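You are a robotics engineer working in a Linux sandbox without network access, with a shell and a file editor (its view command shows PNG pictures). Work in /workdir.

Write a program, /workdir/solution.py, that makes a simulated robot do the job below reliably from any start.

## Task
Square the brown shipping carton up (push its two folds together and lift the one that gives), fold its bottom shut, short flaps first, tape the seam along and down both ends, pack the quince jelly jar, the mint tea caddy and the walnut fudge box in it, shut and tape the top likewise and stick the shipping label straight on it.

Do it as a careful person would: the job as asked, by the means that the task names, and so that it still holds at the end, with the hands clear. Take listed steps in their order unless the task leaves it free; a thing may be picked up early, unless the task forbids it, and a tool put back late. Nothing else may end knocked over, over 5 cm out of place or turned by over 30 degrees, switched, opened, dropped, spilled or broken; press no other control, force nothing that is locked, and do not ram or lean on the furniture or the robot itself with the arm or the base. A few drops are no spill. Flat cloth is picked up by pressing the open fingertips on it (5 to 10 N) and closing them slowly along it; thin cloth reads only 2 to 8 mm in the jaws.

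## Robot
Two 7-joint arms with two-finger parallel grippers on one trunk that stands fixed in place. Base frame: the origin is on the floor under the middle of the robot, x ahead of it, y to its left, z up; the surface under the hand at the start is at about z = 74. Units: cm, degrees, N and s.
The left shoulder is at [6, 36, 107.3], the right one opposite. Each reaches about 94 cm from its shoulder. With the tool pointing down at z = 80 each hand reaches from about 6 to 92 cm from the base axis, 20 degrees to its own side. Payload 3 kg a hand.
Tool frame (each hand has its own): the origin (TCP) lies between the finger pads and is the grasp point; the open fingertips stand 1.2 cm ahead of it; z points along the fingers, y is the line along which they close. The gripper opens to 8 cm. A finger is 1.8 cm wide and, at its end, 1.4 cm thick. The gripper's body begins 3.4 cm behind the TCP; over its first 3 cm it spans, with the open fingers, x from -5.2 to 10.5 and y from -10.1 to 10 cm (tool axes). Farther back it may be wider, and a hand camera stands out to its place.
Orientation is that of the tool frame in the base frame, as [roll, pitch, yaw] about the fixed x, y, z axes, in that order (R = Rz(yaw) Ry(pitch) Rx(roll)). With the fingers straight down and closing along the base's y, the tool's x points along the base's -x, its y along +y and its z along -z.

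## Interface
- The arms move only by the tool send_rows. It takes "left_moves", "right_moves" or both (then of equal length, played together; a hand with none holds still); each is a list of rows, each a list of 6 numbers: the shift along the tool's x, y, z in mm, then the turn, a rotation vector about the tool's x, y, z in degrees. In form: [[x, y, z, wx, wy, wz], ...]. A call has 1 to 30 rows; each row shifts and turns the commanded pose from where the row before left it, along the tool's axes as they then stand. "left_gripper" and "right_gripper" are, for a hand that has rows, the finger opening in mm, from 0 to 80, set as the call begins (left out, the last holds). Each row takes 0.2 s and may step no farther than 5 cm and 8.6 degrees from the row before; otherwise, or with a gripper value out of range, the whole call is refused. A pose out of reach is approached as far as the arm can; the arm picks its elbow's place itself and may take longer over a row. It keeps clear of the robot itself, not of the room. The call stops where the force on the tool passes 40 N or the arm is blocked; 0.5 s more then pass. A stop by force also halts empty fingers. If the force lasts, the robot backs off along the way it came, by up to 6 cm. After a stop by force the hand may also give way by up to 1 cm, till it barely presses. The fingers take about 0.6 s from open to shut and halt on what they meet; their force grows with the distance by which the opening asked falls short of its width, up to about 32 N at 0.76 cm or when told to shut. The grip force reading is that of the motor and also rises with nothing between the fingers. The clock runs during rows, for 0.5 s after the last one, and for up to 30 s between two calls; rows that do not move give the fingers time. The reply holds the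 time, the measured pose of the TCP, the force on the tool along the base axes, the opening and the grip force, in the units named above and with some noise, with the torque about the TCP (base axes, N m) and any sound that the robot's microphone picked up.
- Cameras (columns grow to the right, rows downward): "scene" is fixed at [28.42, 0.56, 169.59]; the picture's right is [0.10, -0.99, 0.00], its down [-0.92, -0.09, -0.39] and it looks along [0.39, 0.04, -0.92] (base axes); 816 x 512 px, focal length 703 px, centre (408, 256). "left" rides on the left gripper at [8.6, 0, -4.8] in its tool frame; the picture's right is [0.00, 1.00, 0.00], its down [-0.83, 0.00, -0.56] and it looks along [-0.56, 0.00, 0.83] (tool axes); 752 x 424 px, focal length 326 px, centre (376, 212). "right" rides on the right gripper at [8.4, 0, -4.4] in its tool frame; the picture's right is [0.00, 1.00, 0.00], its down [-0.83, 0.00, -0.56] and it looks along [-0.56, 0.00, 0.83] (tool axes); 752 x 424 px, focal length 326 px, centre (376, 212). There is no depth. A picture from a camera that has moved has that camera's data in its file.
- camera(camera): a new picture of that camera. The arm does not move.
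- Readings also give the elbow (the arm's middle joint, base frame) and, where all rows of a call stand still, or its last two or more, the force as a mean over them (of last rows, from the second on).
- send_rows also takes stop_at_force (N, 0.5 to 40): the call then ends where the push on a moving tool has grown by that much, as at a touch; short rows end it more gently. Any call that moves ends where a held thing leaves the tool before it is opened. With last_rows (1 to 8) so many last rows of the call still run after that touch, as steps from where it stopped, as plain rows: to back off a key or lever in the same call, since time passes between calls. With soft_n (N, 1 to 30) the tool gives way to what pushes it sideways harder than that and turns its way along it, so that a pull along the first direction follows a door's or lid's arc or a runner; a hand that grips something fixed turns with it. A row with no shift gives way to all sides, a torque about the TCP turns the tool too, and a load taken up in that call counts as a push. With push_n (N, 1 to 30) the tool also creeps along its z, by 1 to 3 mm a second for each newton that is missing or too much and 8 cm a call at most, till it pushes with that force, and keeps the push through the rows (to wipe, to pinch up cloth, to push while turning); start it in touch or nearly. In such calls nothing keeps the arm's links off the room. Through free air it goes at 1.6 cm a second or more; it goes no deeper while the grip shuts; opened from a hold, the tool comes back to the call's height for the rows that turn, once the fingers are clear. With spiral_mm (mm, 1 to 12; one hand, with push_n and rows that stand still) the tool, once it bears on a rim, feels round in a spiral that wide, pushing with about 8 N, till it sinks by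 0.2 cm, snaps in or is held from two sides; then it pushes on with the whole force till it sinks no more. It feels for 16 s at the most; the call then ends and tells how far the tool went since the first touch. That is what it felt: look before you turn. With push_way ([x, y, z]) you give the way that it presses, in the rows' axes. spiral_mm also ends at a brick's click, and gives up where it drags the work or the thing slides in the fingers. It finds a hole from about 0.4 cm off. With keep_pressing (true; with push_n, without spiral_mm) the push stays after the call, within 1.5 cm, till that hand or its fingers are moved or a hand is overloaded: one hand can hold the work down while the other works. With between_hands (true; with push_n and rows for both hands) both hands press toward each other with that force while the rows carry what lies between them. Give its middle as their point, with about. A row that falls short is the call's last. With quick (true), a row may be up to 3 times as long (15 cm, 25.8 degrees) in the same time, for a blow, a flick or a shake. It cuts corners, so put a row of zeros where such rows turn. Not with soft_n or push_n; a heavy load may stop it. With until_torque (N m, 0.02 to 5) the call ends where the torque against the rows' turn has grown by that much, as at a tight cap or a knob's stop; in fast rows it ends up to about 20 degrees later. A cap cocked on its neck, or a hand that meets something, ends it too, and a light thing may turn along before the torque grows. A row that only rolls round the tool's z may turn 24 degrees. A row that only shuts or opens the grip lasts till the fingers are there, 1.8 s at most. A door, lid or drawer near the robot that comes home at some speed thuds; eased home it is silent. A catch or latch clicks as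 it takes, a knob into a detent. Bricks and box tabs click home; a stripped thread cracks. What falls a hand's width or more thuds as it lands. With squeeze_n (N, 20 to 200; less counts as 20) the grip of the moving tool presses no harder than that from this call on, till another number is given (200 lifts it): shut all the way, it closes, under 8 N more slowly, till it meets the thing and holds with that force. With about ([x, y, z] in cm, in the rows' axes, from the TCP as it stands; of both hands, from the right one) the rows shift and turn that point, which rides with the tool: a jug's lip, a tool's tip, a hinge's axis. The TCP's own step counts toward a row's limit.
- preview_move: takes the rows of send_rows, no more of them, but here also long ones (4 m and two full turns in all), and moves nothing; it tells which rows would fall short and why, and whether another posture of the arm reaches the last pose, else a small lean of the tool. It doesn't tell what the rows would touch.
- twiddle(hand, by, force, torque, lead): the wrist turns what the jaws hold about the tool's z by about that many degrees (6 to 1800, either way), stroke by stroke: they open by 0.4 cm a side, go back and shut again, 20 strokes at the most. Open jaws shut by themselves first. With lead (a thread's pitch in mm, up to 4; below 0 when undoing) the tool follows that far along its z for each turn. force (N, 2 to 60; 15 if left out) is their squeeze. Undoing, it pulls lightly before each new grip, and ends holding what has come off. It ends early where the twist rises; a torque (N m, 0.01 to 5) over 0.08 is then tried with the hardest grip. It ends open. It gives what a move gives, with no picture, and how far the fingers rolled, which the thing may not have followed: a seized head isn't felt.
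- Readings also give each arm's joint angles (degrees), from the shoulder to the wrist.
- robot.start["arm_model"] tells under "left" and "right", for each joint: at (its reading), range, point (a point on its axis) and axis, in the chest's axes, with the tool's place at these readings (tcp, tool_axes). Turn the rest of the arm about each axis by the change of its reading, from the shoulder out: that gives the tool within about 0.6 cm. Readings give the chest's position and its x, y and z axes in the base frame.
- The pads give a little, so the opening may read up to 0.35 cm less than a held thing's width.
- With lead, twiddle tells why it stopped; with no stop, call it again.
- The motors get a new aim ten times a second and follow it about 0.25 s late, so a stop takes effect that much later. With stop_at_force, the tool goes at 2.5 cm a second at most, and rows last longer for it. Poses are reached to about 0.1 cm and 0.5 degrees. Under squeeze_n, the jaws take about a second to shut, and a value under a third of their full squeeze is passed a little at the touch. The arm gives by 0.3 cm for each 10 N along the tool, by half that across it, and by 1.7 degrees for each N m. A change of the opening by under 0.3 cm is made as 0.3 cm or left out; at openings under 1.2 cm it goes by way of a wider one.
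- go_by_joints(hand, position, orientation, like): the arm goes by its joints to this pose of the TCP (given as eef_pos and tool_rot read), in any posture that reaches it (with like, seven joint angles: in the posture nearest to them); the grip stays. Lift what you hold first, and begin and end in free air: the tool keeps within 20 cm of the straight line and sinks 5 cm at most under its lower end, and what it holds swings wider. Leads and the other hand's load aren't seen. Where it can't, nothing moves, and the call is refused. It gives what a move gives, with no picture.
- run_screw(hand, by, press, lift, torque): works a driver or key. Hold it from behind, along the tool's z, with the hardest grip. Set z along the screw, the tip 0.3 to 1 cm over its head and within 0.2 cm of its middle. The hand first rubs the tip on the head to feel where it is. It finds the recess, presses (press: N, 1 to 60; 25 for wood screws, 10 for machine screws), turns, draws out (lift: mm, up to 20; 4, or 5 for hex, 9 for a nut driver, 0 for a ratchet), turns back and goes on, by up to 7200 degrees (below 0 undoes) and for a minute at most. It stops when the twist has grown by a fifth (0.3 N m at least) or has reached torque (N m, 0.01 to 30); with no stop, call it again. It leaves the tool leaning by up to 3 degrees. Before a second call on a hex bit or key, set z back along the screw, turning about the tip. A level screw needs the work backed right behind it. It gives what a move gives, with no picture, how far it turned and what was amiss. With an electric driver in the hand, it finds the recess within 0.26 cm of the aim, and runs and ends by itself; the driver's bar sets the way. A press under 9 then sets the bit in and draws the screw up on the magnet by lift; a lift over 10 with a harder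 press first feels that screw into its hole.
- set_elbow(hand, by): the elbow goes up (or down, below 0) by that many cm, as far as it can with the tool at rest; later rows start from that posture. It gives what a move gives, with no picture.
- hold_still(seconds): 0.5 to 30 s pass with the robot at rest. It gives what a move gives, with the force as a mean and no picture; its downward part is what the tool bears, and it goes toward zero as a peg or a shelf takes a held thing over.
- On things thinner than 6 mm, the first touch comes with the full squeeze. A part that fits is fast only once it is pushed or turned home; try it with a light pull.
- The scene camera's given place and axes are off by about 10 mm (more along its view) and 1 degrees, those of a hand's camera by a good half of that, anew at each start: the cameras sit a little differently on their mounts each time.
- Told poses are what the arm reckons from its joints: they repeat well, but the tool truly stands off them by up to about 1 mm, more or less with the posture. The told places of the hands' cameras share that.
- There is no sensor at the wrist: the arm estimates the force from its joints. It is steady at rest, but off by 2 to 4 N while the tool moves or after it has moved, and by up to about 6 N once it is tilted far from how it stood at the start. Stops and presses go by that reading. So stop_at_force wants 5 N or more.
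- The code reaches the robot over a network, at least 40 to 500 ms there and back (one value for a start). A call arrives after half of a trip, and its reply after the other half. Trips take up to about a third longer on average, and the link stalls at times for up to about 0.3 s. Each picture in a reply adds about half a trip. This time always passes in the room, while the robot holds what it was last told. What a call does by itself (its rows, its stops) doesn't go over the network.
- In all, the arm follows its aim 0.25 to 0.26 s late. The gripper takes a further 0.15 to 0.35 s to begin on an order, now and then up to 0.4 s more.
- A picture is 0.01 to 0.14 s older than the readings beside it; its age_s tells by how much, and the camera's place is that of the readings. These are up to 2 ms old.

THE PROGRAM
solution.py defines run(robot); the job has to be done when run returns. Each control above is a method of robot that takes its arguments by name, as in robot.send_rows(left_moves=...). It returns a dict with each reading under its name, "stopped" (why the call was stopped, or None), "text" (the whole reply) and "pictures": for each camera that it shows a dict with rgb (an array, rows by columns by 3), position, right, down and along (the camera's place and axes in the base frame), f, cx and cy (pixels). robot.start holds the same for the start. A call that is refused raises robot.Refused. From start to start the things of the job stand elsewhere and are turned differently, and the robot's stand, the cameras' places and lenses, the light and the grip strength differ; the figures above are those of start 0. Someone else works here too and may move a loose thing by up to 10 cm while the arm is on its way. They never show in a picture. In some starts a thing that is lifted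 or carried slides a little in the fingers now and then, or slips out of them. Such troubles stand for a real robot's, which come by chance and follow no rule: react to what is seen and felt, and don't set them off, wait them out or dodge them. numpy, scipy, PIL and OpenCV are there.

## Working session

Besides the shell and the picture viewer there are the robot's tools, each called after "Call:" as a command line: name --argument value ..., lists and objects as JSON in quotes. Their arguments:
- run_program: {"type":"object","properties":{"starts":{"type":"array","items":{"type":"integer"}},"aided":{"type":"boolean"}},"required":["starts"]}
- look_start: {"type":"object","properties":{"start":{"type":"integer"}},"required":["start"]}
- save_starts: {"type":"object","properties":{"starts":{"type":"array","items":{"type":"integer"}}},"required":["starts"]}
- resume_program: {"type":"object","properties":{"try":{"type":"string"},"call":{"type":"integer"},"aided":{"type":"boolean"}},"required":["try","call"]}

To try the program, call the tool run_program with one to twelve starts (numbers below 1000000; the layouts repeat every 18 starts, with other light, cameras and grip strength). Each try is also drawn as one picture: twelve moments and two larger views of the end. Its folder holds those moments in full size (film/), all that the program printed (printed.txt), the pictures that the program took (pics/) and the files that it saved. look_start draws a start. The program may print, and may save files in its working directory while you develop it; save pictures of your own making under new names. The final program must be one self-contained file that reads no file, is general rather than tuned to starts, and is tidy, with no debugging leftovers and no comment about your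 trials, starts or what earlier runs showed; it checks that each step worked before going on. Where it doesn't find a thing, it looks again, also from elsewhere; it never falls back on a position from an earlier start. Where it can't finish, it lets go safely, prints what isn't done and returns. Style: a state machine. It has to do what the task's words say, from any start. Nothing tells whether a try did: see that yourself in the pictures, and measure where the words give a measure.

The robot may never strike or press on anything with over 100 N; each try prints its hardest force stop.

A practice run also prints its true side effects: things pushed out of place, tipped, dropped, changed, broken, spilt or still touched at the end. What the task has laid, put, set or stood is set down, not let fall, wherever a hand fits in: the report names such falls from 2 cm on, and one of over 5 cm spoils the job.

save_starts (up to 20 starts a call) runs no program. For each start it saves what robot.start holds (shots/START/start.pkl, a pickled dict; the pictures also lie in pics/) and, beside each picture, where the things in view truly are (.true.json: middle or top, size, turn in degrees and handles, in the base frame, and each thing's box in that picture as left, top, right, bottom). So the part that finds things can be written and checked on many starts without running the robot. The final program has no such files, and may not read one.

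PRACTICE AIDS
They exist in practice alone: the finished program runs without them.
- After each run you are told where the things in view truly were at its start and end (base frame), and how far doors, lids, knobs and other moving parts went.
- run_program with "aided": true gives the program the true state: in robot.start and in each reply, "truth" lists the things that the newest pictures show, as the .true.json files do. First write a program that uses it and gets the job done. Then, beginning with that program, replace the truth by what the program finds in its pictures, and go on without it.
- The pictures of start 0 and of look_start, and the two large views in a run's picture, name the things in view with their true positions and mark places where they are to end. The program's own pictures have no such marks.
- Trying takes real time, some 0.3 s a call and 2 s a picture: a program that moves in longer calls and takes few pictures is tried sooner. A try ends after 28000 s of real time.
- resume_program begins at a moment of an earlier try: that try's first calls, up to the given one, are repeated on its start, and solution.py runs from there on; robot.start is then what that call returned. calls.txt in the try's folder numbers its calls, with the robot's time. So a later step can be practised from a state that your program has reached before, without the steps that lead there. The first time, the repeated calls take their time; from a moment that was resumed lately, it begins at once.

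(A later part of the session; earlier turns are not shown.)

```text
truly, at the start (base frame, cm): brown shipping carton middle [69.2, 1.5, 74.2], turned -90.0 degrees; quince jelly jar middle [80.8, 21.1, 78.7], turned 69.0 degrees; brown shipping carton inside top [64.7, 1.5, 81.8], turned -90.0 degrees; mint tea caddy middle [71.9, 24.6, 78.9], turned 69.0 degrees; walnut fudge box middle [63.1, 28.0, 77.2], turned 69.0 degrees; shipping label middle [79.1, -34.9, 82.7], turned -98.0 degrees; brown shipping carton back bottom flap middle [60.3, -13.5, 75.1], turned to 0.0 degrees (shut 90.0, open 0.0); brown shipping carton right bottom flap middle [60.7, -17.0, 74.4], turned to -0.0 degrees (shut 90.0, open 0.0); gift board middle [71.9, 24.6, 74.6], turned 69.0 degrees; brown shipping carton back wall middle [69.2, -13.5, 75.1], turned to 178.0 degrees (shut 90.0, open 0.0); brown shipping carton right wall middle [69.2, -17.0, 74.4], turned to 2.0 degrees (shut 90.0, open 0.0); brown shipping carton right top flap middle [77.7, -17.0, 74.4], turned to -0.0 degrees (shut 90.0, open 0.0); brown shipping carton back top flap middle [78.1, -13.5, 75.1], turned to 0.0 degrees (shut 90.0, open 0.0); brown shipping carton left bottom flap middle [60.7, 5.0, 74.8], turned to 0.0 degrees (shut 90.0, open 0.0); label feeder middle [81.7, -35.3, 78.9], turned -98.0 degrees; brown shipping carton front bottom flap middle [60.3, 1.5, 74.2], turned to 0.0 degrees (shut 90.0, open 0.0)
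truly, at the end (base frame, cm): brown shipping carton middle [63.4, -13.2, 79.2], turned 174.0 degrees; shipping label middle [63.4, -9.0, 84.5], turned -96.0 degrees; laundry lamp switch middle [69.0, 56.6, 110.1], turned to 12.0 degrees (shut -12.0, open 12.0); brown shipping carton front top flap middle [63.8, -9.4, 84.3], turned to 90.3 degrees (shut 90.0, open 0.0); red tape gun middle [68.4, -45.9, 78.1], turned -8.0 degrees; brown shipping carton right top flap middle [56.7, -4.7, 83.9], turned to 90.0 degrees (shut 90.0, open 0.0); mailing board middle [71.2, -41.1, 74.6], turned -98.0 degrees; gift board middle [71.9, 24.6, 74.6], turned 69.0 degrees; brown shipping carton left top flap middle [71.4, -6.4, 83.8], turned to 91.3 degrees (shut 90.0, open 0.0); brown shipping carton right wall middle [52.9, -4.3, 79.2], turned to 88.6 degrees (shut 90.0, open 0.0)
truly, parts that move: brown shipping carton back bottom flap turns from 90 (shut) to 0 (open) degrees: 0 at the start, -1.1 to 90.3 on the way, 90 at the end; brown shipping carton right bottom flap turns from 90 (shut) to 0 (open) degrees: -0 at the start, -0 to 153.5 on the way, 89.7 at the end; brown shipping carton back wall turns from 90 (shut) to 0 (open) degrees: 178 at the start, 45 to 178 on the way, 91.4 at the end; brown shipping carton right wall turns from 90 (shut) to 0 (open) degrees: 2 at the start, 2 to 135 on the way, 88.6 at the end; brown shipping carton right top flap turns from 90 (shut) to 0 (open) degrees: -0 at the start, -1.9 to 94.3 on the way, 90 at the end; brown shipping carton back top flap turns from 90 (shut) to 0 (open) degrees: 0 at the start, -120 to 90.3 on the way, 90.3 at the end; brown shipping carton left bottom flap turns from 90 (shut) to 0 (open) degrees: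 0 at the start, -1.3 to 145.7 on the way, 89.7 at the end; brown shipping carton front bottom flap turns from 90 (shut) to 0 (open) degrees: 0 at the start, -2 to 90.3 on the way, 90 at the end
! pick_gift #209 stopped in row 5 (left hand): the held thing left the tool; the commanded pose is now the 
label -0.3,-3.8 0.4
The carton is packed, taped and labelled.

start 93: the program ran to its end; ended at 1107 s after 421 calls; force stops 0; side effects: none; picture: runs/104_start93/film.png
truly, at the start (base frame, cm): brown shipping carton middle [64.2, 6.5, 74.2], turned -90.0 degrees; quince jelly jar middle [54.6, 26.0, 78.7], turned -83.0 degrees; brown shipping carton inside top [59.7, 6.5, 81.8], turned -90.0 degrees; mint tea caddy middle [64.0, 27.2, 78.9], turned -83.0 degrees; walnut fudge box middle [73.5, 28.5, 77.2], turned -83.0 degrees; shipping label middle [73.0, -29.9, 82.7], turned -100.0 degrees; brown shipping carton back bottom flap middle [55.3, -8.5, 75.1], turned to 0.0 degrees (shut 90.0, open 0.0); brown shipping carton back wall middle [64.2, -8.5, 75.1], turned to 178.0 degrees (shut 90.0, open 0.0); gift board middle [64.0, 27.2, 74.6], turned -83.0 degrees; label feeder middle [75.5, -30.3, 78.9], turned -100.0 degrees; brown shipping carton back top flap middle [73.1, -8.5, 75.1], turned to 0.0 degrees (shut 90.0, open 0.0); red tape gun middle [62.6, -40.6, 78.1], turned -10.0 degrees; mailing board middle [64.9, -35.8, 74.6], turned -100.0 degrees; brown shipping carton front bottom flap middle [55.3, 6.5, 74.2], turned to 0.0 degrees (shut 90.0, open 0.0); brown shipping carton left bottom flap middle [55.7, 10.0, 74.8], turned to 0.0 degrees (shut 90.0, open 0.0)
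truly, at the end (base frame, cm): brown shipping carton middle [59.8, -8.3, 79.2], turned 180.0 degrees; shipping label middle [59.7, -4.2, 84.5], turned -90.0 degrees; red tape gun middle [62.0, -40.7, 78.1], turned -10.0 degrees; mailing board middle [64.9, -35.8, 74.6], turned -100.0 degrees; gift board middle [64.0, 27.2, 74.6], turned -83.0 degrees; label feeder middle [75.6, -30.3, 78.9], turned -100.0 degrees; brown shipping carton front top flap middle [59.8, -4.4, 84.3], turned to 90.3 degrees (shut 90.0, open 0.0); brown shipping carton back top flap middle [59.5, 3.3, 84.3], turned to 90.3 degrees (shut 90.0, open 0.0); brown shipping carton back wall middle [59.5, 7.1, 79.2], turned to 91.4 degrees (shut 90.0, open 0.0); brown shipping carton right top flap middle [52.3, -0.5, 83.9], turned to 90.0 degrees (shut 90.0, open 0.0)
truly, parts that move: brown shipping carton back bottom flap turns from 90 (shut) to 0 (open) degrees: 0 at the start, -1.4 to 90.3 on the way, 90 at the end; brown shipping carton back wall turns from 90 (shut) to 0 (open) degrees: 178 at the start, 45 to 178 on the way, 91.4 at the end; brown shipping carton back top flap turns from 90 (shut) to 0 (open) degrees: 0 at the start, -119.1 to 90.3 on the way, 90.3 at the end; brown shipping carton front bottom flap turns from 90 (shut) to 0 (open) degrees: 0 at the start, -2 to 90.4 on the way, 90 at the end; brown shipping carton left bottom flap turns from 90 (shut) to 0 (open) degrees: 0 at the start, -2.1 to 154.8 on the way, 90.7 at the end; brown shipping carton right bottom flap turns from 90 (shut) to 0 (open) degrees: -0 at the start, -0 to 150.1 on the way, 89.7 at the end; brown shipping carton right wall turns from 90 (shut) to 0 (open) degrees: 2 at the start, 2 to 135 on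 the way, 88.6 at the end; brown shipping carton left wall turns from 90 (shut) to 0 (open) degrees: 2 at the start, 2 to 135 on the way, 88.6 at the end
! pick_gift #225 the fingers missed the caddy
label 0.1,-3.8 0.3
The carton is packed, taped and labelled.

start 94: the program ran to its end; ended at 1202 s after 431 calls; force stops 0; side effects: none; picture: runs/104_start94/film.png
truly, at the start (base frame, cm): brown shipping carton middle [64.2, 11.5, 74.2], turned -90.0 degrees; quince jelly jar middle [54.5, 29.8, 78.7], turned -80.0 degrees; brown shipping carton inside top [59.7, 11.5, 81.8], turned -90.0 degrees; mint tea caddy middle [63.9, 31.3, 78.9], turned -80.0 degrees; walnut fudge box middle [73.2, 32.9, 77.2], turned -80.0 degrees; shipping label middle [73.3, -22.8, 82.7], turned -86.0 degrees; brown shipping carton back bottom flap middle [55.3, -3.5, 75.1], turned to 0.0 degrees (shut 90.0, open 0.0); brown shipping carton back wall middle [64.2, -3.5, 75.1], turned to 178.0 degrees (shut 90.0, open 0.0); brown shipping carton front bottom flap middle [55.3, 11.5, 74.2], turned to 0.0 degrees (shut 90.0, open 0.0); brown shipping carton left bottom flap middle [55.7, 15.0, 74.8], turned to 0.0 degrees (shut 90.0, open 0.0); gift board middle [63.9, 31.3, 74.6], turned -80.0 degrees; brown shipping carton back top flap middle [73.1, -3.5, 75.1], turned to 0.0 degrees (shut 90.0, open 0.0); brown shipping carton left wall middle [64.2, 15.0, 74.8], turned to 2.0 degrees (shut 90.0, open 0.0); label feeder middle [75.9, -22.6, 78.9], turned -86.0 degrees; mailing board middle [66.9, -30.5, 74.6], turned -86.0 degrees; brown shipping carton front top flap middle [73.1, 11.5, 74.2], turned to 0.0 degrees (shut 90.0, open 0.0)
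truly, at the end (base frame, cm): brown shipping carton middle [59.7, -3.3, 79.2], turned 179.0 degrees; shipping label middle [59.8, 0.7, 84.5], turned -90.0 degrees; red tape gun middle [65.2, -36.0, 78.1], turned 4.0 degrees; brown shipping carton back top flap middle [59.5, 8.3, 84.3], turned to 90.3 degrees (shut 90.0, open 0.0); gift board middle [63.9, 31.3, 74.6], turned -80.0 degrees; brown shipping carton back wall middle [59.5, 12.1, 79.2], turned to 91.4 degrees (shut 90.0, open 0.0); brown shipping carton right top flap middle [52.2, 4.6, 83.9], turned to 90.0 degrees (shut 90.0, open 0.0); mailing board middle [67.0, -30.4, 74.6], turned -86.0 degrees; label feeder middle [76.1, -22.6, 78.9], turned -86.0 degrees; brown shipping carton left top flap middle [67.0, 4.2, 83.9], turned to 90.0 degrees (shut 90.0, open 0.0); brown shipping carton front top flap middle [59.7, 0.5, 84.3], turned to 90.3 degrees (shut 90.0, open 0.0)
truly, parts that move: brown shipping carton back bottom flap turns from 90 (shut) to 0 (open) degrees: 0 at the start, -1.4 to 90.4 on the way, 90 at the end; brown shipping carton back wall turns from 90 (shut) to 0 (open) degrees: 178 at the start, 45 to 178 on the way, 91.4 at the end; brown shipping carton front bottom flap turns from 90 (shut) to 0 (open) degrees: 0 at the start, -2 to 90.3 on the way, 90 at the end; brown shipping carton left bottom flap turns from 90 (shut) to 0 (open) degrees: 0 at the start, -1.5 to 149.6 on the way, 89.7 at the end; brown shipping carton back top flap turns from 90 (shut) to 0 (open) degrees: 0 at the start, -120.2 to 90.3 on the way, 90.3 at the end; brown shipping carton left wall turns from 90 (shut) to 0 (open) degrees: 2 at the start, 2 to 135 on the way, 88.6 at the end; brown shipping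 carton front top flap turns from 90 (shut) to 0 (open) degrees: 0 at the start, -120.6 to 90.3 on the way, 90.3 at the end; brown shipping carton right bottom flap turns from 90 (shut) to 0 (open) degrees: -0 at the start, -0 to 154.8 on the way, 89.7 at the end
! stand_up #60 stopped in row 16 (left hand): the arm was blocked (arm near the robot's body); the comman
! pick_gift #234 the fingers missed the caddy
label 0.2,-3.8 0.1
The carton is packed, taped and labelled.

start 95: the program ran to its end; ended at 1036 s after 379 calls; force stops 0; side effects: none; picture: runs/104_start95/film.png
truly, at the start (base frame, cm): brown shipping carton middle [69.2, 1.5, 74.2], turned -90.0 degrees; quince jelly jar middle [61.9, 22.7, 78.7], turned -83.0 degrees; brown shipping carton inside top [64.7, 1.5, 81.8], turned -90.0 degrees; mint tea caddy middle [71.3, 23.9, 78.9], turned -83.0 degrees; walnut fudge box middle [80.7, 25.1, 77.2], turned -83.0 degrees; shipping label middle [76.6, -31.2, 82.7], turned -88.0 degrees; gift board middle [71.3, 23.9, 74.6], turned -83.0 degrees; brown shipping carton back bottom flap middle [60.3, -13.5, 75.1], turned to 0.0 degrees (shut 90.0, open 0.0); brown shipping carton left bottom flap middle [60.7, 5.0, 74.8], turned to 0.0 degrees (shut 90.0, open 0.0); brown shipping carton back wall middle [69.2, -13.5, 75.1], turned to 178.0 degrees (shut 90.0, open 0.0); brown shipping carton front bottom flap middle [60.3, 1.5, 74.2], turned to 0.0 degrees (shut 90.0, open 0.0); brown shipping carton left wall middle [69.2, 5.0, 74.8], turned to 2.0 degrees (shut 90.0, open 0.0); brown shipping carton back top flap middle [78.1, -13.5, 75.1], turned to 0.0 degrees (shut 90.0, open 0.0); label feeder middle [79.2,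 -31.1, 78.9], turned -88.0 degrees; brown shipping carton left top flap middle [77.7, 5.0, 74.8], turned to 0.0 degrees (shut 90.0, open 0.0); mailing board middle [69.8, -38.6, 74.6], turned -88.0 degrees
truly, at the end (base frame, cm): brown shipping carton middle [63.4, -13.3, 79.2], turned 173.0 degrees; shipping label middle [63.5, -9.4, 84.5], turned -97.0 degrees; brown shipping carton front top flap middle [63.9, -9.5, 84.3], turned to 90.3 degrees (shut 90.0, open 0.0); red tape gun middle [67.9, -44.2, 78.1], turned 2.0 degrees; brown shipping carton right top flap middle [56.9, -4.7, 83.9], turned to 90.0 degrees (shut 90.0, open 0.0); mailing board middle [69.8, -38.6, 74.6], turned -88.0 degrees; label feeder middle [79.2, -31.1, 78.9], turned -88.0 degrees; gift board middle [71.3, 23.9, 74.6], turned -83.0 degrees; brown shipping carton left top flap middle [71.5, -6.7, 83.8], turned to 92.2 degrees (shut 90.0, open 0.0)
truly, parts that move: brown shipping carton back bottom flap turns from 90 (shut) to 0 (open) degrees: 0 at the start, -1.4 to 90.4 on the way, 90 at the end; brown shipping carton left bottom flap turns from 90 (shut) to 0 (open) degrees: 0 at the start, -1.4 to 152 on the way, 89.7 at the end; brown shipping carton back wall turns from 90 (shut) to 0 (open) degrees: 178 at the start, 45 to 178 on the way, 91.4 at the end; brown shipping carton front bottom flap turns from 90 (shut) to 0 (open) degrees: 0 at the start, -2 to 90.4 on the way, 90 at the end; brown shipping carton left wall turns from 90 (shut) to 0 (open) degrees: 2 at the start, 2 to 135 on the way, 88.6 at the end; brown shipping carton back top flap turns from 90 (shut) to 0 (open) degrees: 0 at the start, -121.3 to 90.3 on the way, 90.3 at the end; brown shipping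 carton left top flap turns from 90 (shut) to 0 (open) degrees: 0 at the start, 0 to 152.4 on the way, 92.2 at the end; brown shipping carton right bottom flap turns from 90 (shut) to 0 (open) degrees: -0 at the start, -0 to 153.9 on the way, 89.8 at the end
label -0.2,-3.8 0.2
The carton is packed, taped and labelled.

start 96: the program ran to its end; ended at 1055 s after 385 calls; force stops 0; side effects: none; picture: runs/104_start96/film.png
truly, at the start (base frame, cm): brown shipping carton middle [69.2, 1.5, 74.2], turned -90.0 degrees; quince jelly jar middle [60.0, 26.1, 78.7], turned -101.0 degrees; brown shipping carton inside top [64.7, 1.5, 81.8], turned -90.0 degrees; mint tea caddy middle [69.3, 24.3, 78.9], turned -101.0 degrees; walnut fudge box middle [78.6, 22.5, 77.2], turned -101.0 degrees; shipping label middle [77.7, -34.9, 82.7], turned -90.0 degrees; brown shipping carton back bottom flap middle [60.3, -13.5, 75.1], turned to 0.0 degrees (shut 90.0, open 0.0); brown shipping carton back wall middle [69.2, -13.5, 75.1], turned to 178.0 degrees (shut 90.0, open 0.0); label feeder middle [80.3, -34.9, 78.9], turned -90.0 degrees; mailing board middle [70.6, -42.1, 74.6], turned -90.0 degrees; red tape gun middle [69.1, -47.2, 78.1], turned 0.0 degrees; brown shipping carton back top flap middle [78.1, -13.5, 75.1], turned to 0.0 degrees (shut 90.0, open 0.0); brown shipping carton front bottom flap middle [60.3, 1.5, 74.2], turned to 0.0 degrees (shut 90.0, open 0.0); gift board middle [69.3, 24.3, 74.6], turned -101.0 degrees; brown shipping carton left bottom flap middle [60.7, 5.0, 74.8], turned to 0.0 degrees (shut 90.0, open 0.0); brown shipping carton left wall middle [69.2, 5.0, 74.8], turned to 2.0 degrees (shut 90.0, open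 0.0)
truly, at the end (base frame, cm): brown shipping carton middle [63.6, -13.4, 79.2], turned 175.0 degrees; shipping label middle [64.2, -9.3, 84.5], turned -95.0 degrees; brown shipping carton front top flap middle [64.0, -9.6, 84.3], turned to 90.3 degrees (shut 90.0, open 0.0); brown shipping carton right top flap middle [56.8, -5.0, 83.9], turned to 90.0 degrees (shut 90.0, open 0.0); red tape gun middle [68.6, -47.3, 78.1], turned -1.0 degrees; gift board middle [69.3, 24.3, 74.6], turned -101.0 degrees; mailing board middle [70.9, -42.0, 74.6], turned -91.0 degrees; brown shipping carton left top flap middle [71.5, -6.4, 83.9], turned to 90.0 degrees (shut 90.0, open 0.0); brown shipping carton right wall middle [53.0, -4.7, 79.2], turned to 88.6 degrees (shut 90.0, open 0.0); label feeder middle [80.6, -34.9, 78.9], turned -91.0 degrees; brown shipping carton back top flap middle [64.4, -1.8, 84.3], turned to 90.3 degrees (shut 90.0, open 0.0)
truly, parts that move: brown shipping carton back bottom flap turns from 90 (shut) to 0 (open) degrees: 0 at the start, -1.4 to 90.3 on the way, 90 at the end; brown shipping carton back wall turns from 90 (shut) to 0 (open) degrees: 178 at the start, 45 to 178 on the way, 91.4 at the end; brown shipping carton back top flap turns from 90 (shut) to 0 (open) degrees: 0 at the start, -121.3 to 90.3 on the way, 90.3 at the end; brown shipping carton front bottom flap turns from 90 (shut) to 0 (open) degrees: 0 at the start, -1.9 to 90.3 on the way, 90 at the end; brown shipping carton left bottom flap turns from 90 (shut) to 0 (open) degrees: 0 at the start, 0 to 147.2 on the way, 89.7 at the end; brown shipping carton left wall turns from 90 (shut) to 0 (open) degrees: 2 at the start, 2 to 135 on the way, 88.6 at the end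; brown shipping carton right bottom flap turns from 90 (shut) to 0 (open) degrees: -0 at the start, -0 to 155.1 on the way, 89.7 at the end; brown shipping carton right wall turns from 90 (shut) to 0 (open) degrees: 2 at the start, 2 to 135 on the way, 88.6 at the end
label 0.4,-3.7 0.4
The carton is packed, taped and labelled.

start 97: the program ran to its end; ended at 1101 s after 387 calls; force stops 0; side effects: none; picture: runs/104_start97/film.png
truly, at the start (base frame, cm): brown shipping carton middle [64.2, -3.5, 74.2], turned -90.0 degrees; quince jelly jar middle [55.7, 24.4, 78.7], turned -115.0 degrees; brown shipping carton inside top [59.7, -3.5, 81.8], turned -90.0 degrees; mint tea caddy middle [64.3, 20.4, 78.9], turned -115.0 degrees; walnut fudge box middle [72.9, 16.4, 77.2], turned -115.0 degrees; shipping label middle [70.2, -37.4, 82.7], turned -84.0 degrees; gift board middle [64.3, 20.4, 74.6], turned -115.0 degrees; brown shipping carton back bottom flap middle [55.3, -18.5, 75.1], turned to 0.0 degrees (shut 90.0, open 0.0); brown shipping carton back wall middle [64.2, -18.5, 75.1], turned to 178.0 degrees (shut 90.0, open 0.0); label feeder middle [72.8, -37.1, 78.9], turned -84.0 degrees; brown shipping carton back top flap middle [73.1, -18.5, 75.1], turned to 0.0 degrees (shut 90.0, open 0.0); mailing board middle [63.9, -45.2, 74.6], turned -84.0 degrees; red tape gun middle [63.0, -50.5, 78.1], turned 6.0 degrees; brown shipping carton front bottom flap middle [55.3, -3.5, 74.2], turned to 0.0 degrees (shut 90.0, open 0.0); brown shipping carton left bottom flap middle [55.7, 0.0, 74.8], turned to 0.0 degrees (shut 90.0, open 0.0); brown shipping carton left wall middle [64.2, 0.0, 74.8], turned to 2.0 degrees (shut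 90.0, open 0.0)
truly, at the end (base frame, cm): brown shipping carton middle [59.8, -18.2, 79.2], turned -180.0 degrees; shipping label middle [59.9, -14.4, 84.5], turned -90.0 degrees; brown shipping carton front top flap middle [59.8, -14.3, 84.3], turned to 90.3 degrees (shut 90.0, open 0.0); brown shipping carton right top flap middle [52.3, -10.4, 83.9], turned to 90.0 degrees (shut 90.0, open 0.0); brown shipping carton left top flap middle [67.0, -10.5, 83.9], turned to 90.5 degrees (shut 90.0, open 0.0); label feeder middle [73.1, -37.1, 78.9], turned -85.0 degrees; brown shipping carton back top flap middle [59.5, -6.6, 84.3], turned to 90.3 degrees (shut 90.0, open 0.0); red tape gun middle [62.5, -50.5, 78.1], turned 5.0 degrees; brown shipping carton right wall middle [48.5, -10.5, 79.2], turned to 88.6 degrees (shut 90.0, open 0.0); mailing board middle [64.2, -45.1, 74.6], turned -85.0 degrees; gift board middle [64.3, 20.4, 74.6], turned -115.0 degrees
truly, parts that move: brown shipping carton back bottom flap turns from 90 (shut) to 0 (open) degrees: 0 at the start, -1.4 to 90.4 on the way, 90 at the end; brown shipping carton back wall turns from 90 (shut) to 0 (open) degrees: 178 at the start, 45 to 178 on the way, 91.4 at the end; brown shipping carton back top flap turns from 90 (shut) to 0 (open) degrees: 0 at the start, -121.9 to 90.3 on the way, 90.3 at the end; brown shipping carton front bottom flap turns from 90 (shut) to 0 (open) degrees: 0 at the start, -2.2 to 90.3 on the way, 90 at the end; brown shipping carton left bottom flap turns from 90 (shut) to 0 (open) degrees: 0 at the start, -1.4 to 149.6 on the way, 89.7 at the end; brown shipping carton left wall turns from 90 (shut) to 0 (open) degrees: 2 at the start, 2 to 135 on the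 way, 88.6 at the end; brown shipping carton right wall turns from 90 (shut) to 0 (open) degrees: 2 at the start, 2 to 135 on the way, 88.6 at the end; brown shipping carton right bottom flap turns from 90 (shut) to 0 (open) degrees: -0 at the start, -0 to 155 on the way, 89.7 at the end
label 0.2,-3.8 -0.2
The carton is packed, taped and labelled.

start 98: the program ran to its end; ended at 1115 s after 387 calls; force stops 0; side effects: none; picture: runs/104_start98/film.png
truly, at the start (base frame, cm): brown shipping carton middle [64.2, 6.5, 74.2], turned -90.0 degrees; quince jelly jar middle [70.9, 27.8, 78.7], turned 96.0 degrees; brown shipping carton inside top [59.7, 6.5, 81.8], turned -90.0 degrees; mint tea caddy middle [61.4, 26.8, 78.9], turned 96.0 degrees; walnut fudge box middle [52.0, 25.8, 77.2], turned 96.0 degrees; shipping label middle [72.3, -28.4, 82.7], turned -90.0 degrees; gift board middle [61.4, 26.8, 74.6], turned 96.0 degrees; brown shipping carton back bottom flap middle [55.3, -8.5, 75.1], turned to 0.0 degrees (shut 90.0, open 0.0); brown shipping carton left bottom flap middle [55.7, 10.0, 74.8], turned to 0.0 degrees (shut 90.0, open 0.0); brown shipping carton left wall middle [64.2, 10.0, 74.8], turned to 2.0 degrees (shut 90.0, open 0.0); brown shipping carton front bottom flap middle [55.3, 6.5, 74.2], turned to 0.0 degrees (shut 90.0, open 0.0); brown shipping carton left top flap middle [72.7, 10.0, 74.8], turned to 0.0 degrees (shut 90.0, open 0.0); brown shipping carton back wall middle [64.2, -8.5, 75.1], turned to 178.0 degrees (shut 90.0, open 0.0); brown shipping carton front top flap middle [73.1, 6.5, 74.2], turned to 0.0 degrees (shut 90.0, open 0.0)
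truly, at the end (base frame, cm): brown shipping carton middle [59.6, -8.6, 79.2], turned 180.0 degrees; shipping label middle [59.6, -4.6, 84.5], turned -90.0 degrees; red tape gun middle [63.4, -40.8, 78.1], turned 0.0 degrees; gift board middle [61.4, 26.8, 74.6], turned 96.0 degrees; mailing board middle [65.4, -35.5, 74.6], turned -90.0 degrees; brown shipping carton front top flap middle [59.6, -4.7, 84.3], turned to 90.3 degrees (shut 90.0, open 0.0); label feeder middle [75.1, -28.4, 78.9], turned -90.0 degrees; brown shipping carton back top flap middle [59.3, 3.0, 84.3], turned to 90.3 degrees (shut 90.0, open 0.0); brown shipping carton back wall middle [59.3, 6.8, 79.2], turned to 91.5 degrees (shut 90.0, open 0.0); brown shipping carton right top flap middle [52.1, -0.7, 83.9], turned to 90.0 degrees (shut 90.0, open 0.0)
truly, parts that move: brown shipping carton back bottom flap turns from 90 (shut) to 0 (open) degrees: 0 at the start, -1.5 to 90.4 on the way, 90 at the end; brown shipping carton left bottom flap turns from 90 (shut) to 0 (open) degrees: 0 at the start, -0.1 to 152.3 on the way, 89.7 at the end; brown shipping carton left wall turns from 90 (shut) to 0 (open) degrees: 2 at the start, 2 to 135 on the way, 88.5 at the end; brown shipping carton front bottom flap turns from 90 (shut) to 0 (open) degrees: 0 at the start, -2 to 90.4 on the way, 90 at the end; brown shipping carton left top flap turns from 90 (shut) to 0 (open) degrees: 0 at the start, -1.1 to 150.1 on the way, 90.8 at the end; brown shipping carton back wall turns from 90 (shut) to 0 (open) degrees: 178 at the start, 45 to 178 on the way, 91.5 at the end; brown shipping carton front top flap turns from 90 (shut) to 0 (open) degrees: 0 at the start, -120.6 to 90.3 on the way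, 90.3 at the end; brown shipping carton right bottom flap turns from 90 (shut) to 0 (open) degrees: -0 at the start, -0 to 153.8 on the way, 89.8 at the end
label 0.2,-3.8 -0.0
The carton is packed, taped and labelled.

start 99: the program ran to its end; ended at 1028 s after 385 calls; force stops 0; side effects: none; picture: runs/104_start99/film.png
truly, at the start (base frame, cm): brown shipping carton middle [64.2, 11.5, 74.2], turned -90.0 degrees; quince jelly jar middle [54.0, 34.7, 78.7], turned -98.0 degrees; brown shipping carton inside top [59.7, 11.5, 81.8], turned -90.0 degrees; mint tea caddy middle [63.5, 33.4, 78.9], turned -98.0 degrees; walnut fudge box middle [72.9, 32.2, 77.2], turned -98.0 degrees; shipping label middle [72.7, -24.4, 82.7], turned -89.0 degrees; label feeder middle [75.3, -24.3, 78.9], turned -89.0 degrees; brown shipping carton back wall middle [64.2, -3.5, 75.1], turned to 178.0 degrees (shut 90.0, open 0.0); brown shipping carton back top flap middle [73.1, -3.5, 75.1], turned to 0.0 degrees (shut 90.0, open 0.0); brown shipping carton back bottom flap middle [55.3, -3.5, 75.1], turned to 0.0 degrees (shut 90.0, open 0.0); mailing board middle [65.9, -31.7, 74.6], turned -89.0 degrees; red tape gun middle [64.5, -36.9, 78.1], turned 1.0 degrees; brown shipping carton front top flap middle [73.1, 11.5, 74.2], turned to 0.0 degrees (shut 90.0, open 0.0); brown shipping carton front bottom flap middle [55.3, 11.5, 74.2], turned to 0.0 degrees (shut 90.0, open 0.0); brown shipping carton left bottom flap middle [55.7, 15.0, 74.8], turned to 0.0 degrees (shut 90.0, open 0.0); gift board middle [63.5, 33.4, 74.6], turned -98.0 degrees
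truly, at the end (base frame, cm): brown shipping carton middle [60.2, -3.1, 79.2], turned -180.0 degrees; shipping label middle [60.2, 0.6, 84.5], turned -90.0 degrees; red tape gun middle [64.1, -37.1, 78.1], turned 1.0 degrees; brown shipping carton back top flap middle [59.8, 8.4, 84.3], turned to 90.3 degrees (shut 90.0, open 0.0); gift board middle [63.5, 33.4, 74.6], turned -98.0 degrees; mailing board middle [66.0, -31.6, 74.6], turned -89.0 degrees; brown shipping carton back wall middle [59.8, 12.2, 79.2], turned to 91.5 degrees (shut 90.0, open 0.0); brown shipping carton right top flap middle [52.6, 4.6, 83.9], turned to 90.0 degrees (shut 90.0, open 0.0); label feeder middle [75.5, -24.3, 78.9], turned -89.0 degrees; brown shipping carton left top flap middle [67.4, 4.5, 83.8], turned to 91.4 degrees (shut 90.0, open 0.0); brown shipping carton front top flap middle [60.2, 0.7, 84.3], turned to 90.3 degrees (shut 90.0, open 0.0)
truly, parts that move: brown shipping carton back wall turns from 90 (shut) to 0 (open) degrees: 178 at the start, 45 to 178 on the way, 91.5 at the end; brown shipping carton back top flap turns from 90 (shut) to 0 (open) degrees: 0 at the start, -122 to 90.3 on the way, 90.3 at the end; brown shipping carton back bottom flap turns from 90 (shut) to 0 (open) degrees: 0 at the start, -1.4 to 90.4 on the way, 90 at the end; brown shipping carton front top flap turns from 90 (shut) to 0 (open) degrees: 0 at the start, -121.4 to 90.3 on the way, 90.3 at the end; brown shipping carton front bottom flap turns from 90 (shut) to 0 (open) degrees: 0 at the start, -2.2 to 90.4 on the way, 90 at the end; brown shipping carton left bottom flap turns from 90 (shut) to 0 (open) degrees: 0 at the start, -1.4 to 153.4 on the way, 89.9 at the end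; brown shipping carton left wall turns from 90 (shut) to 0 (open) degrees: 2 at the start, 2 to 135 on the way, 88.5 at the end; brown shipping carton right bottom flap turns from 90 (shut) to 0 (open) degrees: -0 at the start, -0 to 152.9 on the way, 89.8 at the end
label 0.2,-3.8 -0.1
The carton is packed, taped and labelled.

start 100: the program ran to its end; ended at 1183 s after 389 calls; force stops 0; side effects: none; picture: runs/104_start100/film.png
truly, at the start (base frame, cm): brown shipping carton middle [64.2, 6.5, 74.2], turned -90.0 degrees; quince jelly jar middle [54.0, 27.1, 78.7], turned -93.0 degrees; brown shipping carton inside top [59.7, 6.5, 81.8], turned -90.0 degrees; mint tea caddy middle [63.4, 26.6, 78.9], turned -93.0 degrees; walnut fudge box middle [72.9, 26.0, 77.2], turned -93.0 degrees; shipping label middle [70.5, -28.2, 82.7], turned -91.0 degrees; brown shipping carton back bottom flap middle [55.3, -8.5, 75.1], turned to 0.0 degrees (shut 90.0, open 0.0); brown shipping carton back wall middle [64.2, -8.5, 75.1], turned to 178.0 degrees (shut 90.0, open 0.0); label feeder middle [73.1, -28.2, 78.9], turned -91.0 degrees; mailing board middle [63.4, -35.2, 74.6], turned -91.0 degrees; red tape gun middle [61.8, -40.4, 78.1], turned -1.0 degrees; brown shipping carton back top flap middle [73.1, -8.5, 75.1], turned to 0.0 degrees (shut 90.0, open 0.0); gift board middle [63.4, 26.6, 74.6], turned -93.0 degrees; brown shipping carton front bottom flap middle [55.3, 6.5, 74.2], turned to 0.0 degrees (shut 90.0, open 0.0); brown shipping carton left bottom flap middle [55.7, 10.0, 74.8], turned to 0.0 degrees (shut 90.0, open 0.0); brown shipping carton left wall middle [64.2, 10.0, 74.8], turned to 2.0 degrees (shut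 90.0, open 0.0)
truly, at the end (base frame, cm): brown shipping carton middle [59.8, -8.3, 79.2], turned 180.0 degrees; shipping label middle [59.7, -4.4, 84.5], turned -90.0 degrees; red tape gun middle [61.4, -40.4, 78.1], turned -1.0 degrees; mailing board middle [63.5, -35.2, 74.6], turned -91.0 degrees; gift board middle [63.5, 26.6, 74.6], turned -93.0 degrees; label feeder middle [73.3, -28.2, 78.9], turned -91.0 degrees; brown shipping carton front top flap middle [59.8, -4.5, 84.3], turned to 90.3 degrees (shut 90.0, open 0.0); brown shipping carton back top flap middle [59.5, 3.2, 84.3], turned to 90.3 degrees (shut 90.0, open 0.0); brown shipping carton back wall middle [59.5, 7.1, 79.2], turned to 91.4 degrees (shut 90.0, open 0.0); brown shipping carton right top flap middle [52.3, -0.5, 83.9], turned to 90.0 degrees (shut 90.0, open 0.0)
truly, parts that move: brown shipping carton back bottom flap turns from 90 (shut) to 0 (open) degrees: 0 at the start, -1.4 to 90.4 on the way, 90 at the end; brown shipping carton back wall turns from 90 (shut) to 0 (open) degrees: 178 at the start, 45 to 178 on the way, 91.4 at the end; brown shipping carton back top flap turns from 90 (shut) to 0 (open) degrees: 0 at the start, -119.9 to 90.3 on the way, 90.3 at the end; brown shipping carton front bottom flap turns from 90 (shut) to 0 (open) degrees: 0 at the start, -2 to 90.4 on the way, 90 at the end; brown shipping carton left bottom flap turns from 90 (shut) to 0 (open) degrees: 0 at the start, -3.1 to 153.7 on the way, 90.1 at the end; brown shipping carton left wall turns from 90 (shut) to 0 (open) degrees: 2 at the start, 2 to 135 on the way, 88.6 at the end; brown shipping carton right bottom flap turns from 90 (shut) to 0 (open) degrees: -0 at the start,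 -0 to 153.1 on the way, 89.7 at the end; brown shipping carton right wall turns from 90 (shut) to 0 (open) degrees: 2 at the start, 2 to 88.6 on the way, 88.6 at the end
label 0.0,-3.8 0.1
The carton is packed, taped and labelled.
```

```bash
cd /workdir && for s in 93 94; do echo "--- $s"; grep -n -B22 -A12 'fingers missed the caddy' runs/104_start$s/trace.txt | cut -c1-210; done
```

```text
--- 93
218- #207 549s grasp_gift:1537  L 54.7,26.0,85.8 F1,5,-1 w7.00/0 q10,15,3,134,-20,37,-53 e33 
219- #208 552s grasp_gift:1538  L 54.8,26.1,81.3 F-1,2,0 w7.00/0 q11,21,2,134,-23,31,-50 e32 
220- #209 554s grasp_gift:1541  L 54.8,26.1,81.3 F-0,2,0 w5.32/18 q11,21,2,134,-23,31,-50 e32 
221- #210 557s pick_gift:1530  L 54.7,26.1,99.5 F1,2,-4 w5.32/18 q9,-1,5,131,-13,55,-60 e34 
222-== put_gift 0 after call 210
223- #211 558s look:1062  R 50.9,-16.3,109.0 F-1,0,1 w8.01/0 q31,-12,-8,130,1,59,-38 e-36 
224-   > carton ST 59.4,-1.1 y-0.3 s93 0,-72,0,-72/90,90,90,90 sh0.92 t0
225- #213 561s put_gift:1549  R 51.9,-34.1,113.0 F0,-2,-1 w8.01/0 q17,-18,-13,129,-4,69,6 e-38 
226- #214 564s put_gift:1550  L 59.3,3.1,99.6 F2,3,-1 w5.32/18 q24,22,12,100,-16,67,-48 e27 
227- #215 570s put_gift:1551  L 59.4,3.1,85.1 F2,2,-2 w5.32/18 q25,34,10,103,-20,52,-43 e24 
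228- #216 573s put_gift:1551  L 59.3,3.1,80.4 F-0,4,-1 w5.32/18 q25,39,9,103,-22,48,-42 e24 
229- #217 576s put_gift:1555  L 59.3,3.1,80.4 F0,3,-1 w6.22/0 q25,39,9,103,-22,47,-42 e24 
230- #218 580s put_gift:1557  L 59.3,3.1,99.7 F2,2,2 w6.22/0 q23,22,13,100,-16,67,-48 e27 
231-== check_gift 0 after call 218
232- #219 582s look:1062  L 59.3,3.1,99.7 F2,2,3 w8.01/0 q23,22,13,100,-16,67,-48 e27 
233-   > jar Thi 59.3,3.3,73.3 y-0.3 sh0.86 col0.99
234-== pick_gift 0 after call 220
235- #221 586s look:1062  L 64.1,27.2,91.9 F1,1,-0 w8.01/0 q12,18,-4,119,2,44,14 e33 
236-   > caddy Thi 64.1,27.3,74.0 y0.0 sh0.92 col0.99
237- #223 587s grasp_gift:1537  L 64.1,27.3,86.5 F1,0,1 w6.80/0 q12,24,-4,119,2,37,13 e32 
238- #224 590s grasp_gift:1538  L 64.1,27.3,82.0 F1,4,-0 w6.80/0 q12,29,-3,119,3,32,13 e32 
239- #225 594s grasp_gift:1541  L 64.1,27.3,82.0 F1,4,-1 w0.03/0 q12,29,-3,119,3,32,13 e32 
240:!! SETBACK pick_gift the fingers missed the caddy
241-== recover 0 after call 225
242- #226 595s recover:1707  L 64.1,27.3,82.0 F1,4,-1 w0.03/0 q12,29,-3,119,3,32,13 e32 R 51.9,-34.1,113.0 F-2,1,0 w8.01/0 q17,-18,-13,129,-4,69,6 e-38 
243- #227 598s recover:1714  L 64.1,27.3,82.0 F1,4,-1 w3.04/0 q12,29,-3,119,3,32,13 e32 
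244- #228 602s recover:1718  L 64.2,27.3,110.0 F-0,4,1 w3.04/0 q12,6,-4,107,0,67,15 e34 
245- #229 604s recover:1714  R 51.9,-34.1,113.0 F-0,0,1 w8.01/0 q17,-18,-13,129,-4,69,6 e-38 
246- #230 605s recover:1718  R 52.0,-34.1,114.5 F0,1,-0 w8.01/0 q17,-18,-13,127,-4,71,6 e-38 
247- #231 607s recover:1719  L 52.0,34.0,113.0 F1,3,1 w7.99/0 q12,-17,-8,128,-3,69,5 e38 R 52.0,-34.0,113.0 F-0,1,2 w8.01/0 q17,-18,-13,128,-4,69,6 e-38 
248-== seek_gift 0 after call 231
249- #232 610s look:1062  L 50.7,14.2,109.1 F3,5,-0 w7.99/0 q27,-11,-2,129,2,59,-36 e35 R 50.8,-16.5,108.8 F-1,3,0 w8.01/0 q32,-13,-8,131,0,59,-37 e-36 
250-   > carton ST 59.5,-1.0 y-0.4 s93 -1,-73,-1,-73/90,90,90,90 sh0.79 t1
251- #235 614s seek_gift:1586  R 52.0,-33.9,113.1 F1,-0,2 w8.01/0 q18,-18,-14,128,-4,69,7 e-38 
252- #236 616s look:1062  L 57.5,-4.0,105.3 F1,3,1 w7.99/0 q34,19,4,96,-1,66,38 e25 
--- 94
229- #216 609s grasp_gift:1537  L 54.4,29.9,85.7 F1,-0,-0 w6.99/0 q6,13,3,136,-21,36,-53 e34 
230- #217 612s grasp_gift:1538  L 54.3,30.0,81.2 F-0,0,1 w6.99/0 q7,20,2,136,-24,30,-50 e34 
231- #218 614s grasp_gift:1541  L 54.3,30.0,81.2 F-0,-0,1 w5.34/18 q7,20,2,136,-24,31,-50 e34 
232- #219 617s pick_gift:1530  L 54.4,29.9,99.6 F1,0,-2 w5.34/18 q6,-2,5,133,-14,55,-61 e35 
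233-== put_gift 0 after call 219
234- #220 618s look:1062  R 50.5,-11.0,109.0 F0,1,0 w8.00/0 q31,-9,-2,127,2,59,-33 e-35 
235-   > carton ST 59.2,4.3 y0.4 s92 1,-72,-1,-72/90,90,90,90 sh0.92 t0
236- #222 621s put_gift:1549  R 52.0,-34.1,112.9 F1,0,2 w8.00/0 q15,-18,-12,129,-4,69,5 e-38 
237- #223 624s put_gift:1550  L 59.1,8.5,99.5 F2,0,-3 w5.34/18 q17,17,14,107,-16,64,-51 e29 
238- #224 631s put_gift:1551  L 59.2,8.6,85.0 F-0,-0,-2 w5.34/17 q18,30,12,111,-22,48,-45 e27 
239- #225 634s put_gift:1551  L 59.2,8.6,80.4 F-2,1,3 w5.34/17 q19,35,10,110,-24,44,-43 e26 
240- #226 637s put_gift:1555  L 59.2,8.6,80.5 F0,0,-0 w6.23/0 q19,35,10,110,-24,44,-43 e26 
241- #227 641s put_gift:1557  L 59.2,8.5,99.6 F2,-1,1 w6.23/0 q17,17,15,107,-16,64,-51 e29 
242-== check_gift 0 after call 227
243- #228 643s look:1062  L 59.2,8.5,99.6 F2,-1,1 w8.00/0 q17,17,15,107,-16,64,-51 e29 
244-   > jar Thi 59.1,8.6,73.3 y0.4 sh0.94 col0.97
245-== pick_gift 0 after call 229
246- #230 647s look:1062  L 63.8,31.4,92.0 F-0,2,1 w8.00/0 q7,17,-2,120,1,43,13 e34 
247-   > caddy Thi 63.8,31.3,74.0 y0.0 sh0.89 col0.97
248- #232 649s grasp_gift:1537  L 63.9,31.3,86.5 F-1,1,2 w6.99/0 q7,23,-2,121,1,36,14 e34 
249- #233 652s grasp_gift:1538  L 63.9,31.3,82.0 F0,1,0 w6.70/0 q7,28,-2,121,1,31,14 e34 
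250- #234 656s grasp_gift:1541  L 63.8,31.3,82.0 F0,1,1 w0.00/0 q7,28,-2,121,1,31,14 e34 
251:!! SETBACK pick_gift the fingers missed the caddy
252-== recover 0 after call 234
253- #235 658s recover:1707  L 63.8,31.3,82.0 F0,1,0 w0.00/0 q7,28,-2,121,1,31,14 e34 R 52.0,-34.0,112.9 F1,-0,1 w8.00/0 q15,-18,-12,129,-4,69,5 e-38 
254- #236 660s recover:1714  L 63.8,31.3,82.0 F0,1,1 w2.99/0 q7,28,-2,121,1,31,14 e34 
255- #237 665s recover:1718  L 63.9,31.4,110.1 F2,-0,-0 w2.99/0 q7,4,-2,109,-0,66,15 e35 
256- #238 667s recover:1714  R 52.0,-34.0,112.9 F0,2,0 w8.00/0 q15,-18,-12,129,-4,69,5 e-38 
257- #239 669s recover:1718  R 52.0,-34.0,114.4 F1,2,-2 w8.00/0 q15,-18,-12,127,-4,71,5 e-38 
258- #240 670s recover:1719  L 52.1,34.1,113.1 F2,0,1 w8.00/0 q6,-17,-3,128,-1,69,3 e37 R 52.1,-34.0,113.0 F-1,0,0 w8.00/0 q15,-18,-12,128,-4,69,5 e-38 
259-== seek_gift 0 after call 240
260- #241 673s look:1062  L 50.6,19.7,108.9 F1,-0,-0 w8.00/0 q20,-15,-1,133,3,59,-42 e36 R 50.6,-10.9,109.0 F1,-0,-0 w8.00/0 q31,-9,-3,126,2,59,-32 e-35 
261-   > carton ST 59.2,4.4 y0.4 s92 1,-70,-1,-72/90,90,90,90 sh0.83 t1
262- #244 677s seek_gift:1586  R 52.0,-34.0,113.1 F2,1,-0 w8.00/0 q13,-18,-10,129,-3,69,5 e-38 
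263- #245 680s look:1062  L 57.3,1.4,105.4 F1,1,1 w8.00/0 q26,13,9,104,-2,63,36 e28 
```

```bash
cd /workdir && grep -n -B16 -A32 'SETBACK stand_up' runs/104_start94/trace.txt | cut -c1-260
```

```text
48- #46 107s square:1177  R 57.0,-6.8,77.9 F-0,1,-0 w1.45/0 q-3,38,30,124,11,14,-82 e-33 
49- #47 110s square:1178  R 56.9,-8.9,103.8 F-1,-0,0 w1.45/0 q-16,4,40,123,24,47,-82 e-33 
50- #48 114s square:1179  R 51.9,-34.0,112.9 F1,1,0 w8.00/0 q-33,-21,32,129,12,69,-8 e-30 
51- #49 116s square:1179 JUMP R 52.0,-34.0,113.0 F-0,0,1 w8.00/0 q3,-17,-0,129,-0,69,2 e-36 
52- #50 122s square:1180  L 57.1,-1.1,91.2 F-3,-2,10 w1.36/0 q53,26,-18,108,11,47,119 e21 
53- #51 123s square:1180  L 57.1,-1.6,91.1 F-1,-3,15 w1.36/1 q53,27,-18,108,11,47,119 e21 
54- #52 135s square:1181  L 57.1,-1.7,91.1 F-0,-3,16 w1.36/0 q53,27,-18,108,11,47,119 e21 R 52.0,-34.0,113.0 F1,2,1 w8.00/0 q3,-17,-0,129,-0,69,2 e-36 
55- #53 141s square:1182  L 57.1,15.8,97.5 F-1,0,12 w1.36/0 q46,8,-24,125,5,48,108 e30 
56- #54 143s square:1183  L 57.0,17.9,98.0 F2,-0,1 w1.36/0 q45,6,-25,126,4,49,107 e31 
57- #55 144s square:1184  L 57.0,20.9,106.9 F0,1,-1 w1.36/0 q43,-3,-26,122,-1,61,108 e35 
58-== check_square 0 after call 55
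59- #56 150s look:1062  L 50.9,21.9,114.0 F1,-1,-1 w8.00/0 q60,-23,-38,128,-12,67,-33 e44 R 50.9,-8.6,114.5 F0,1,-0 w8.00/0 q20,-8,10,118,4,67,-32 e-34 
60-   > carton LY 59.6,8.5 y0.5 s88 0,0,0,0/0,0,0,0 sh0.87 t1
61-== stand_up 0 after call 58
62- #59 156s stand_up:1204  R 52.0,-33.9,113.0 F-1,1,-1 w8.00/0 q3,-17,-0,129,0,68,2 e-36 
63- #60 160s stand_up:1205  L 41.6,16.4,101.1 F0,0,-0 w5.51/0 q-10,-35,35,169,-58,-1,88 e29 STOP stopped in row 16 (left hand): the arm was blocked (arm near the robot's body); the commanded pose is now the measured one
64:!! SETBACK stand_up stopped in row 16 (left hand): the arm was blocked (arm near the robot's body); the commanded pose is now the measured one
65-== recover 0 after call 60
66- #61 161s recover:1707  L 41.6,16.5,101.1 F0,0,-0 w5.51/0 q-9,-35,35,169,-58,-1,87 e29 R 52.1,-33.9,113.0 F-0,1,-0 w8.00/0 q3,-17,-0,129,0,68,3 e-36 
67- #62 164s recover:1714  L 41.6,16.5,101.1 F0,0,-0 w6.09/0 q-9,-35,35,169,-58,-1,87 e29 
68- #63 166s recover:1718  L 40.5,16.5,110.0 F-2,1,-2 w6.09/0 q22,-45,10,167,-41,22,66 e41 
69- #64 168s recover:1714  R 52.1,-33.9,113.0 F-0,1,-0 w8.00/0 q3,-17,-0,129,0,68,3 e-36 
70- #65 170s recover:1718  R 52.0,-33.9,114.5 F-0,0,0 w8.00/0 q3,-18,-0,127,0,71,3 e-36 
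71- #66 172s recover:1719  L 52.0,33.9,113.0 F1,0,1 w8.00/0 q38,-21,-31,128,-11,70,12 e42 R 52.0,-34.0,112.9 F0,0,0 w8.00/0 q3,-18,-0,129,0,68,2 e-36 
72- #67 174s recover:1719 JUMP L 52.0,34.0,113.0 F0,-0,0 w8.00/0 q0,-17,2,128,1,69,2 e36 
73-== stand_up 1 after call 67
74- #68 177s look:1062  L 50.9,23.8,114.4 F-1,0,1 w8.00/0 q13,-19,1,128,4,67,-48 e36 R 50.9,-6.9,114.3 F0,2,1 w8.00/0 q20,-7,11,116,4,67,-30 e-33 
75-   > carton LY 59.6,8.5 y0.4 s88 0,0,0,0/0,0,0,0 sh0.88 t1
76- #71 182s stand_up:1204  R 51.9,-34.0,113.0 F2,1,-1 w8.00/0 q2,-18,-0,129,0,68,3 e-36 
77- #72 186s stand_up:1205  L 41.7,16.5,99.8 F2,2,-1 w5.51/0 q-13,-36,58,174,15,-7,34 e26 
78- #73 188s stand_up:1206  L 48.1,16.4,93.6 F-0,1,0 w5.51/0 q-62,-26,97,164,8,-23,38 e19 
79- #74 191s pinch:1219  L 48.1,16.3,93.6 F-0,0,0 w0.32/36 q-62,-26,97,164,8,-23,38 e19 
80- #75 197s stand_up:1210  L 51.9,12.5,100.7 F-0,-0,-1 w0.32/36 q-16,-3,33,137,64,51,62 e33 
81- #76 199s stand_up:1211  L 51.9,12.5,98.2 F0,0,0 w0.32/36 q-16,-0,33,138,65,48,59 e34 
82- #77 202s stand_up:1212  L 51.9,12.5,98.2 F1,0,0 w3.02/0 q-16,-0,33,138,65,48,59 e34 
83- #78 203s stand_up:1213  L 51.9,17.5,103.1 F2,1,1 w3.02/0 q-19,-8,28,138,61,59,61 e33 
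84- #79 204s stand_up:1214  L 51.8,17.5,112.0 F1,-1,1 w3.02/0 q-22,-16,28,133,58,70,70 e32 
85-== fold_short_flaps 0 after call 79
86- #80 208s look:1060  L 52.0,34.1,113.0 F1,-0,-1 w7.97/0 q-21,-19,21,129,7,69,-4 e32 
87- #81 211s look:1062  L 50.9,19.4,115.8 F0,0,1 w7.97/0 q-7,-18,23,124,11,70,-48 e32 R 50.8,-11.2,115.7 F-1,1,-1 w8.00/0 q19,-11,8,119,4,68,-35 e-34 
88-   > carton ST 59.2,2.5 y89.7 s75 -1,-1,0,2/0,0,0,0 sh0.70 t2
89- #84 216s bend:1285  L 59.4,21.5,105.2 F2,0,0 w7.97/0 q-12,1,22,122,24,56,-3 e35 R 59.2,-16.4,105.2 F0,1,-1 w8.00/0 q12,2,3,121,24,54,2 e-34 
90- #85 218s bend:1286  L 59.2,21.5,96.2 F2,0,1 w7.97/0 q-11,8,22,127,24,44,-7 e35 R 59.1,-16.4,96.2 F0,1,1 w8.00/0 q13,9,4,126,28,42,-3 e-32 
91- #86 225s bend:1287  L 59.3,14.7,89.9 F1,-5,5 w8.00/1 q-5,18,24,126,23,33,-1 e34 R 59.1,-9.7,89.8 F-1,4,4 w8.00/0 q16,19,8,123,30,33,-1 e-30 
92- #87 226s bend:1287  L 59.2,16.1,88.3 F2,-6,0 w8.00/1 q-8,20,26,127,22,31,-2 e35 R 59.2,-11.1,88.2 F-1,6,0 w8.00/0 q15,20,8,124,31,32,-3 e-30 
93- #88 238s bend:1288  L 59.2,16.1,88.3 F2,-5,0 w8.00/2 q-8,20,26,127,22,31,-2 e35 R 59.2,-11.2,88.2 F-1,5,0 w8.00/0 q15,20,8,124,31,32,-3 e-30 
94- #89 241s bend:1289  L 59.3,15.2,92.5 F-1,-1,-1 w7.97/0 q-8,15,26,126,22,36,0 e34 R 59.2,-10.2,92.3 F-0,0,-0 w8.00/0 q16,16,7,123,28,36,1 e-30 
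95- #90 243s bend:1290  L 59.3,15.2,105.8 F3,1,0 w7.97/0 q-9,3,26,120,23,54,4 e34 R 59.2,-10.1,105.7 F-1,-1,-2 w8.00/0 q16,5,6,117,23,52,9 e-32 
96-== fold_short_flaps 1 after call 90
```

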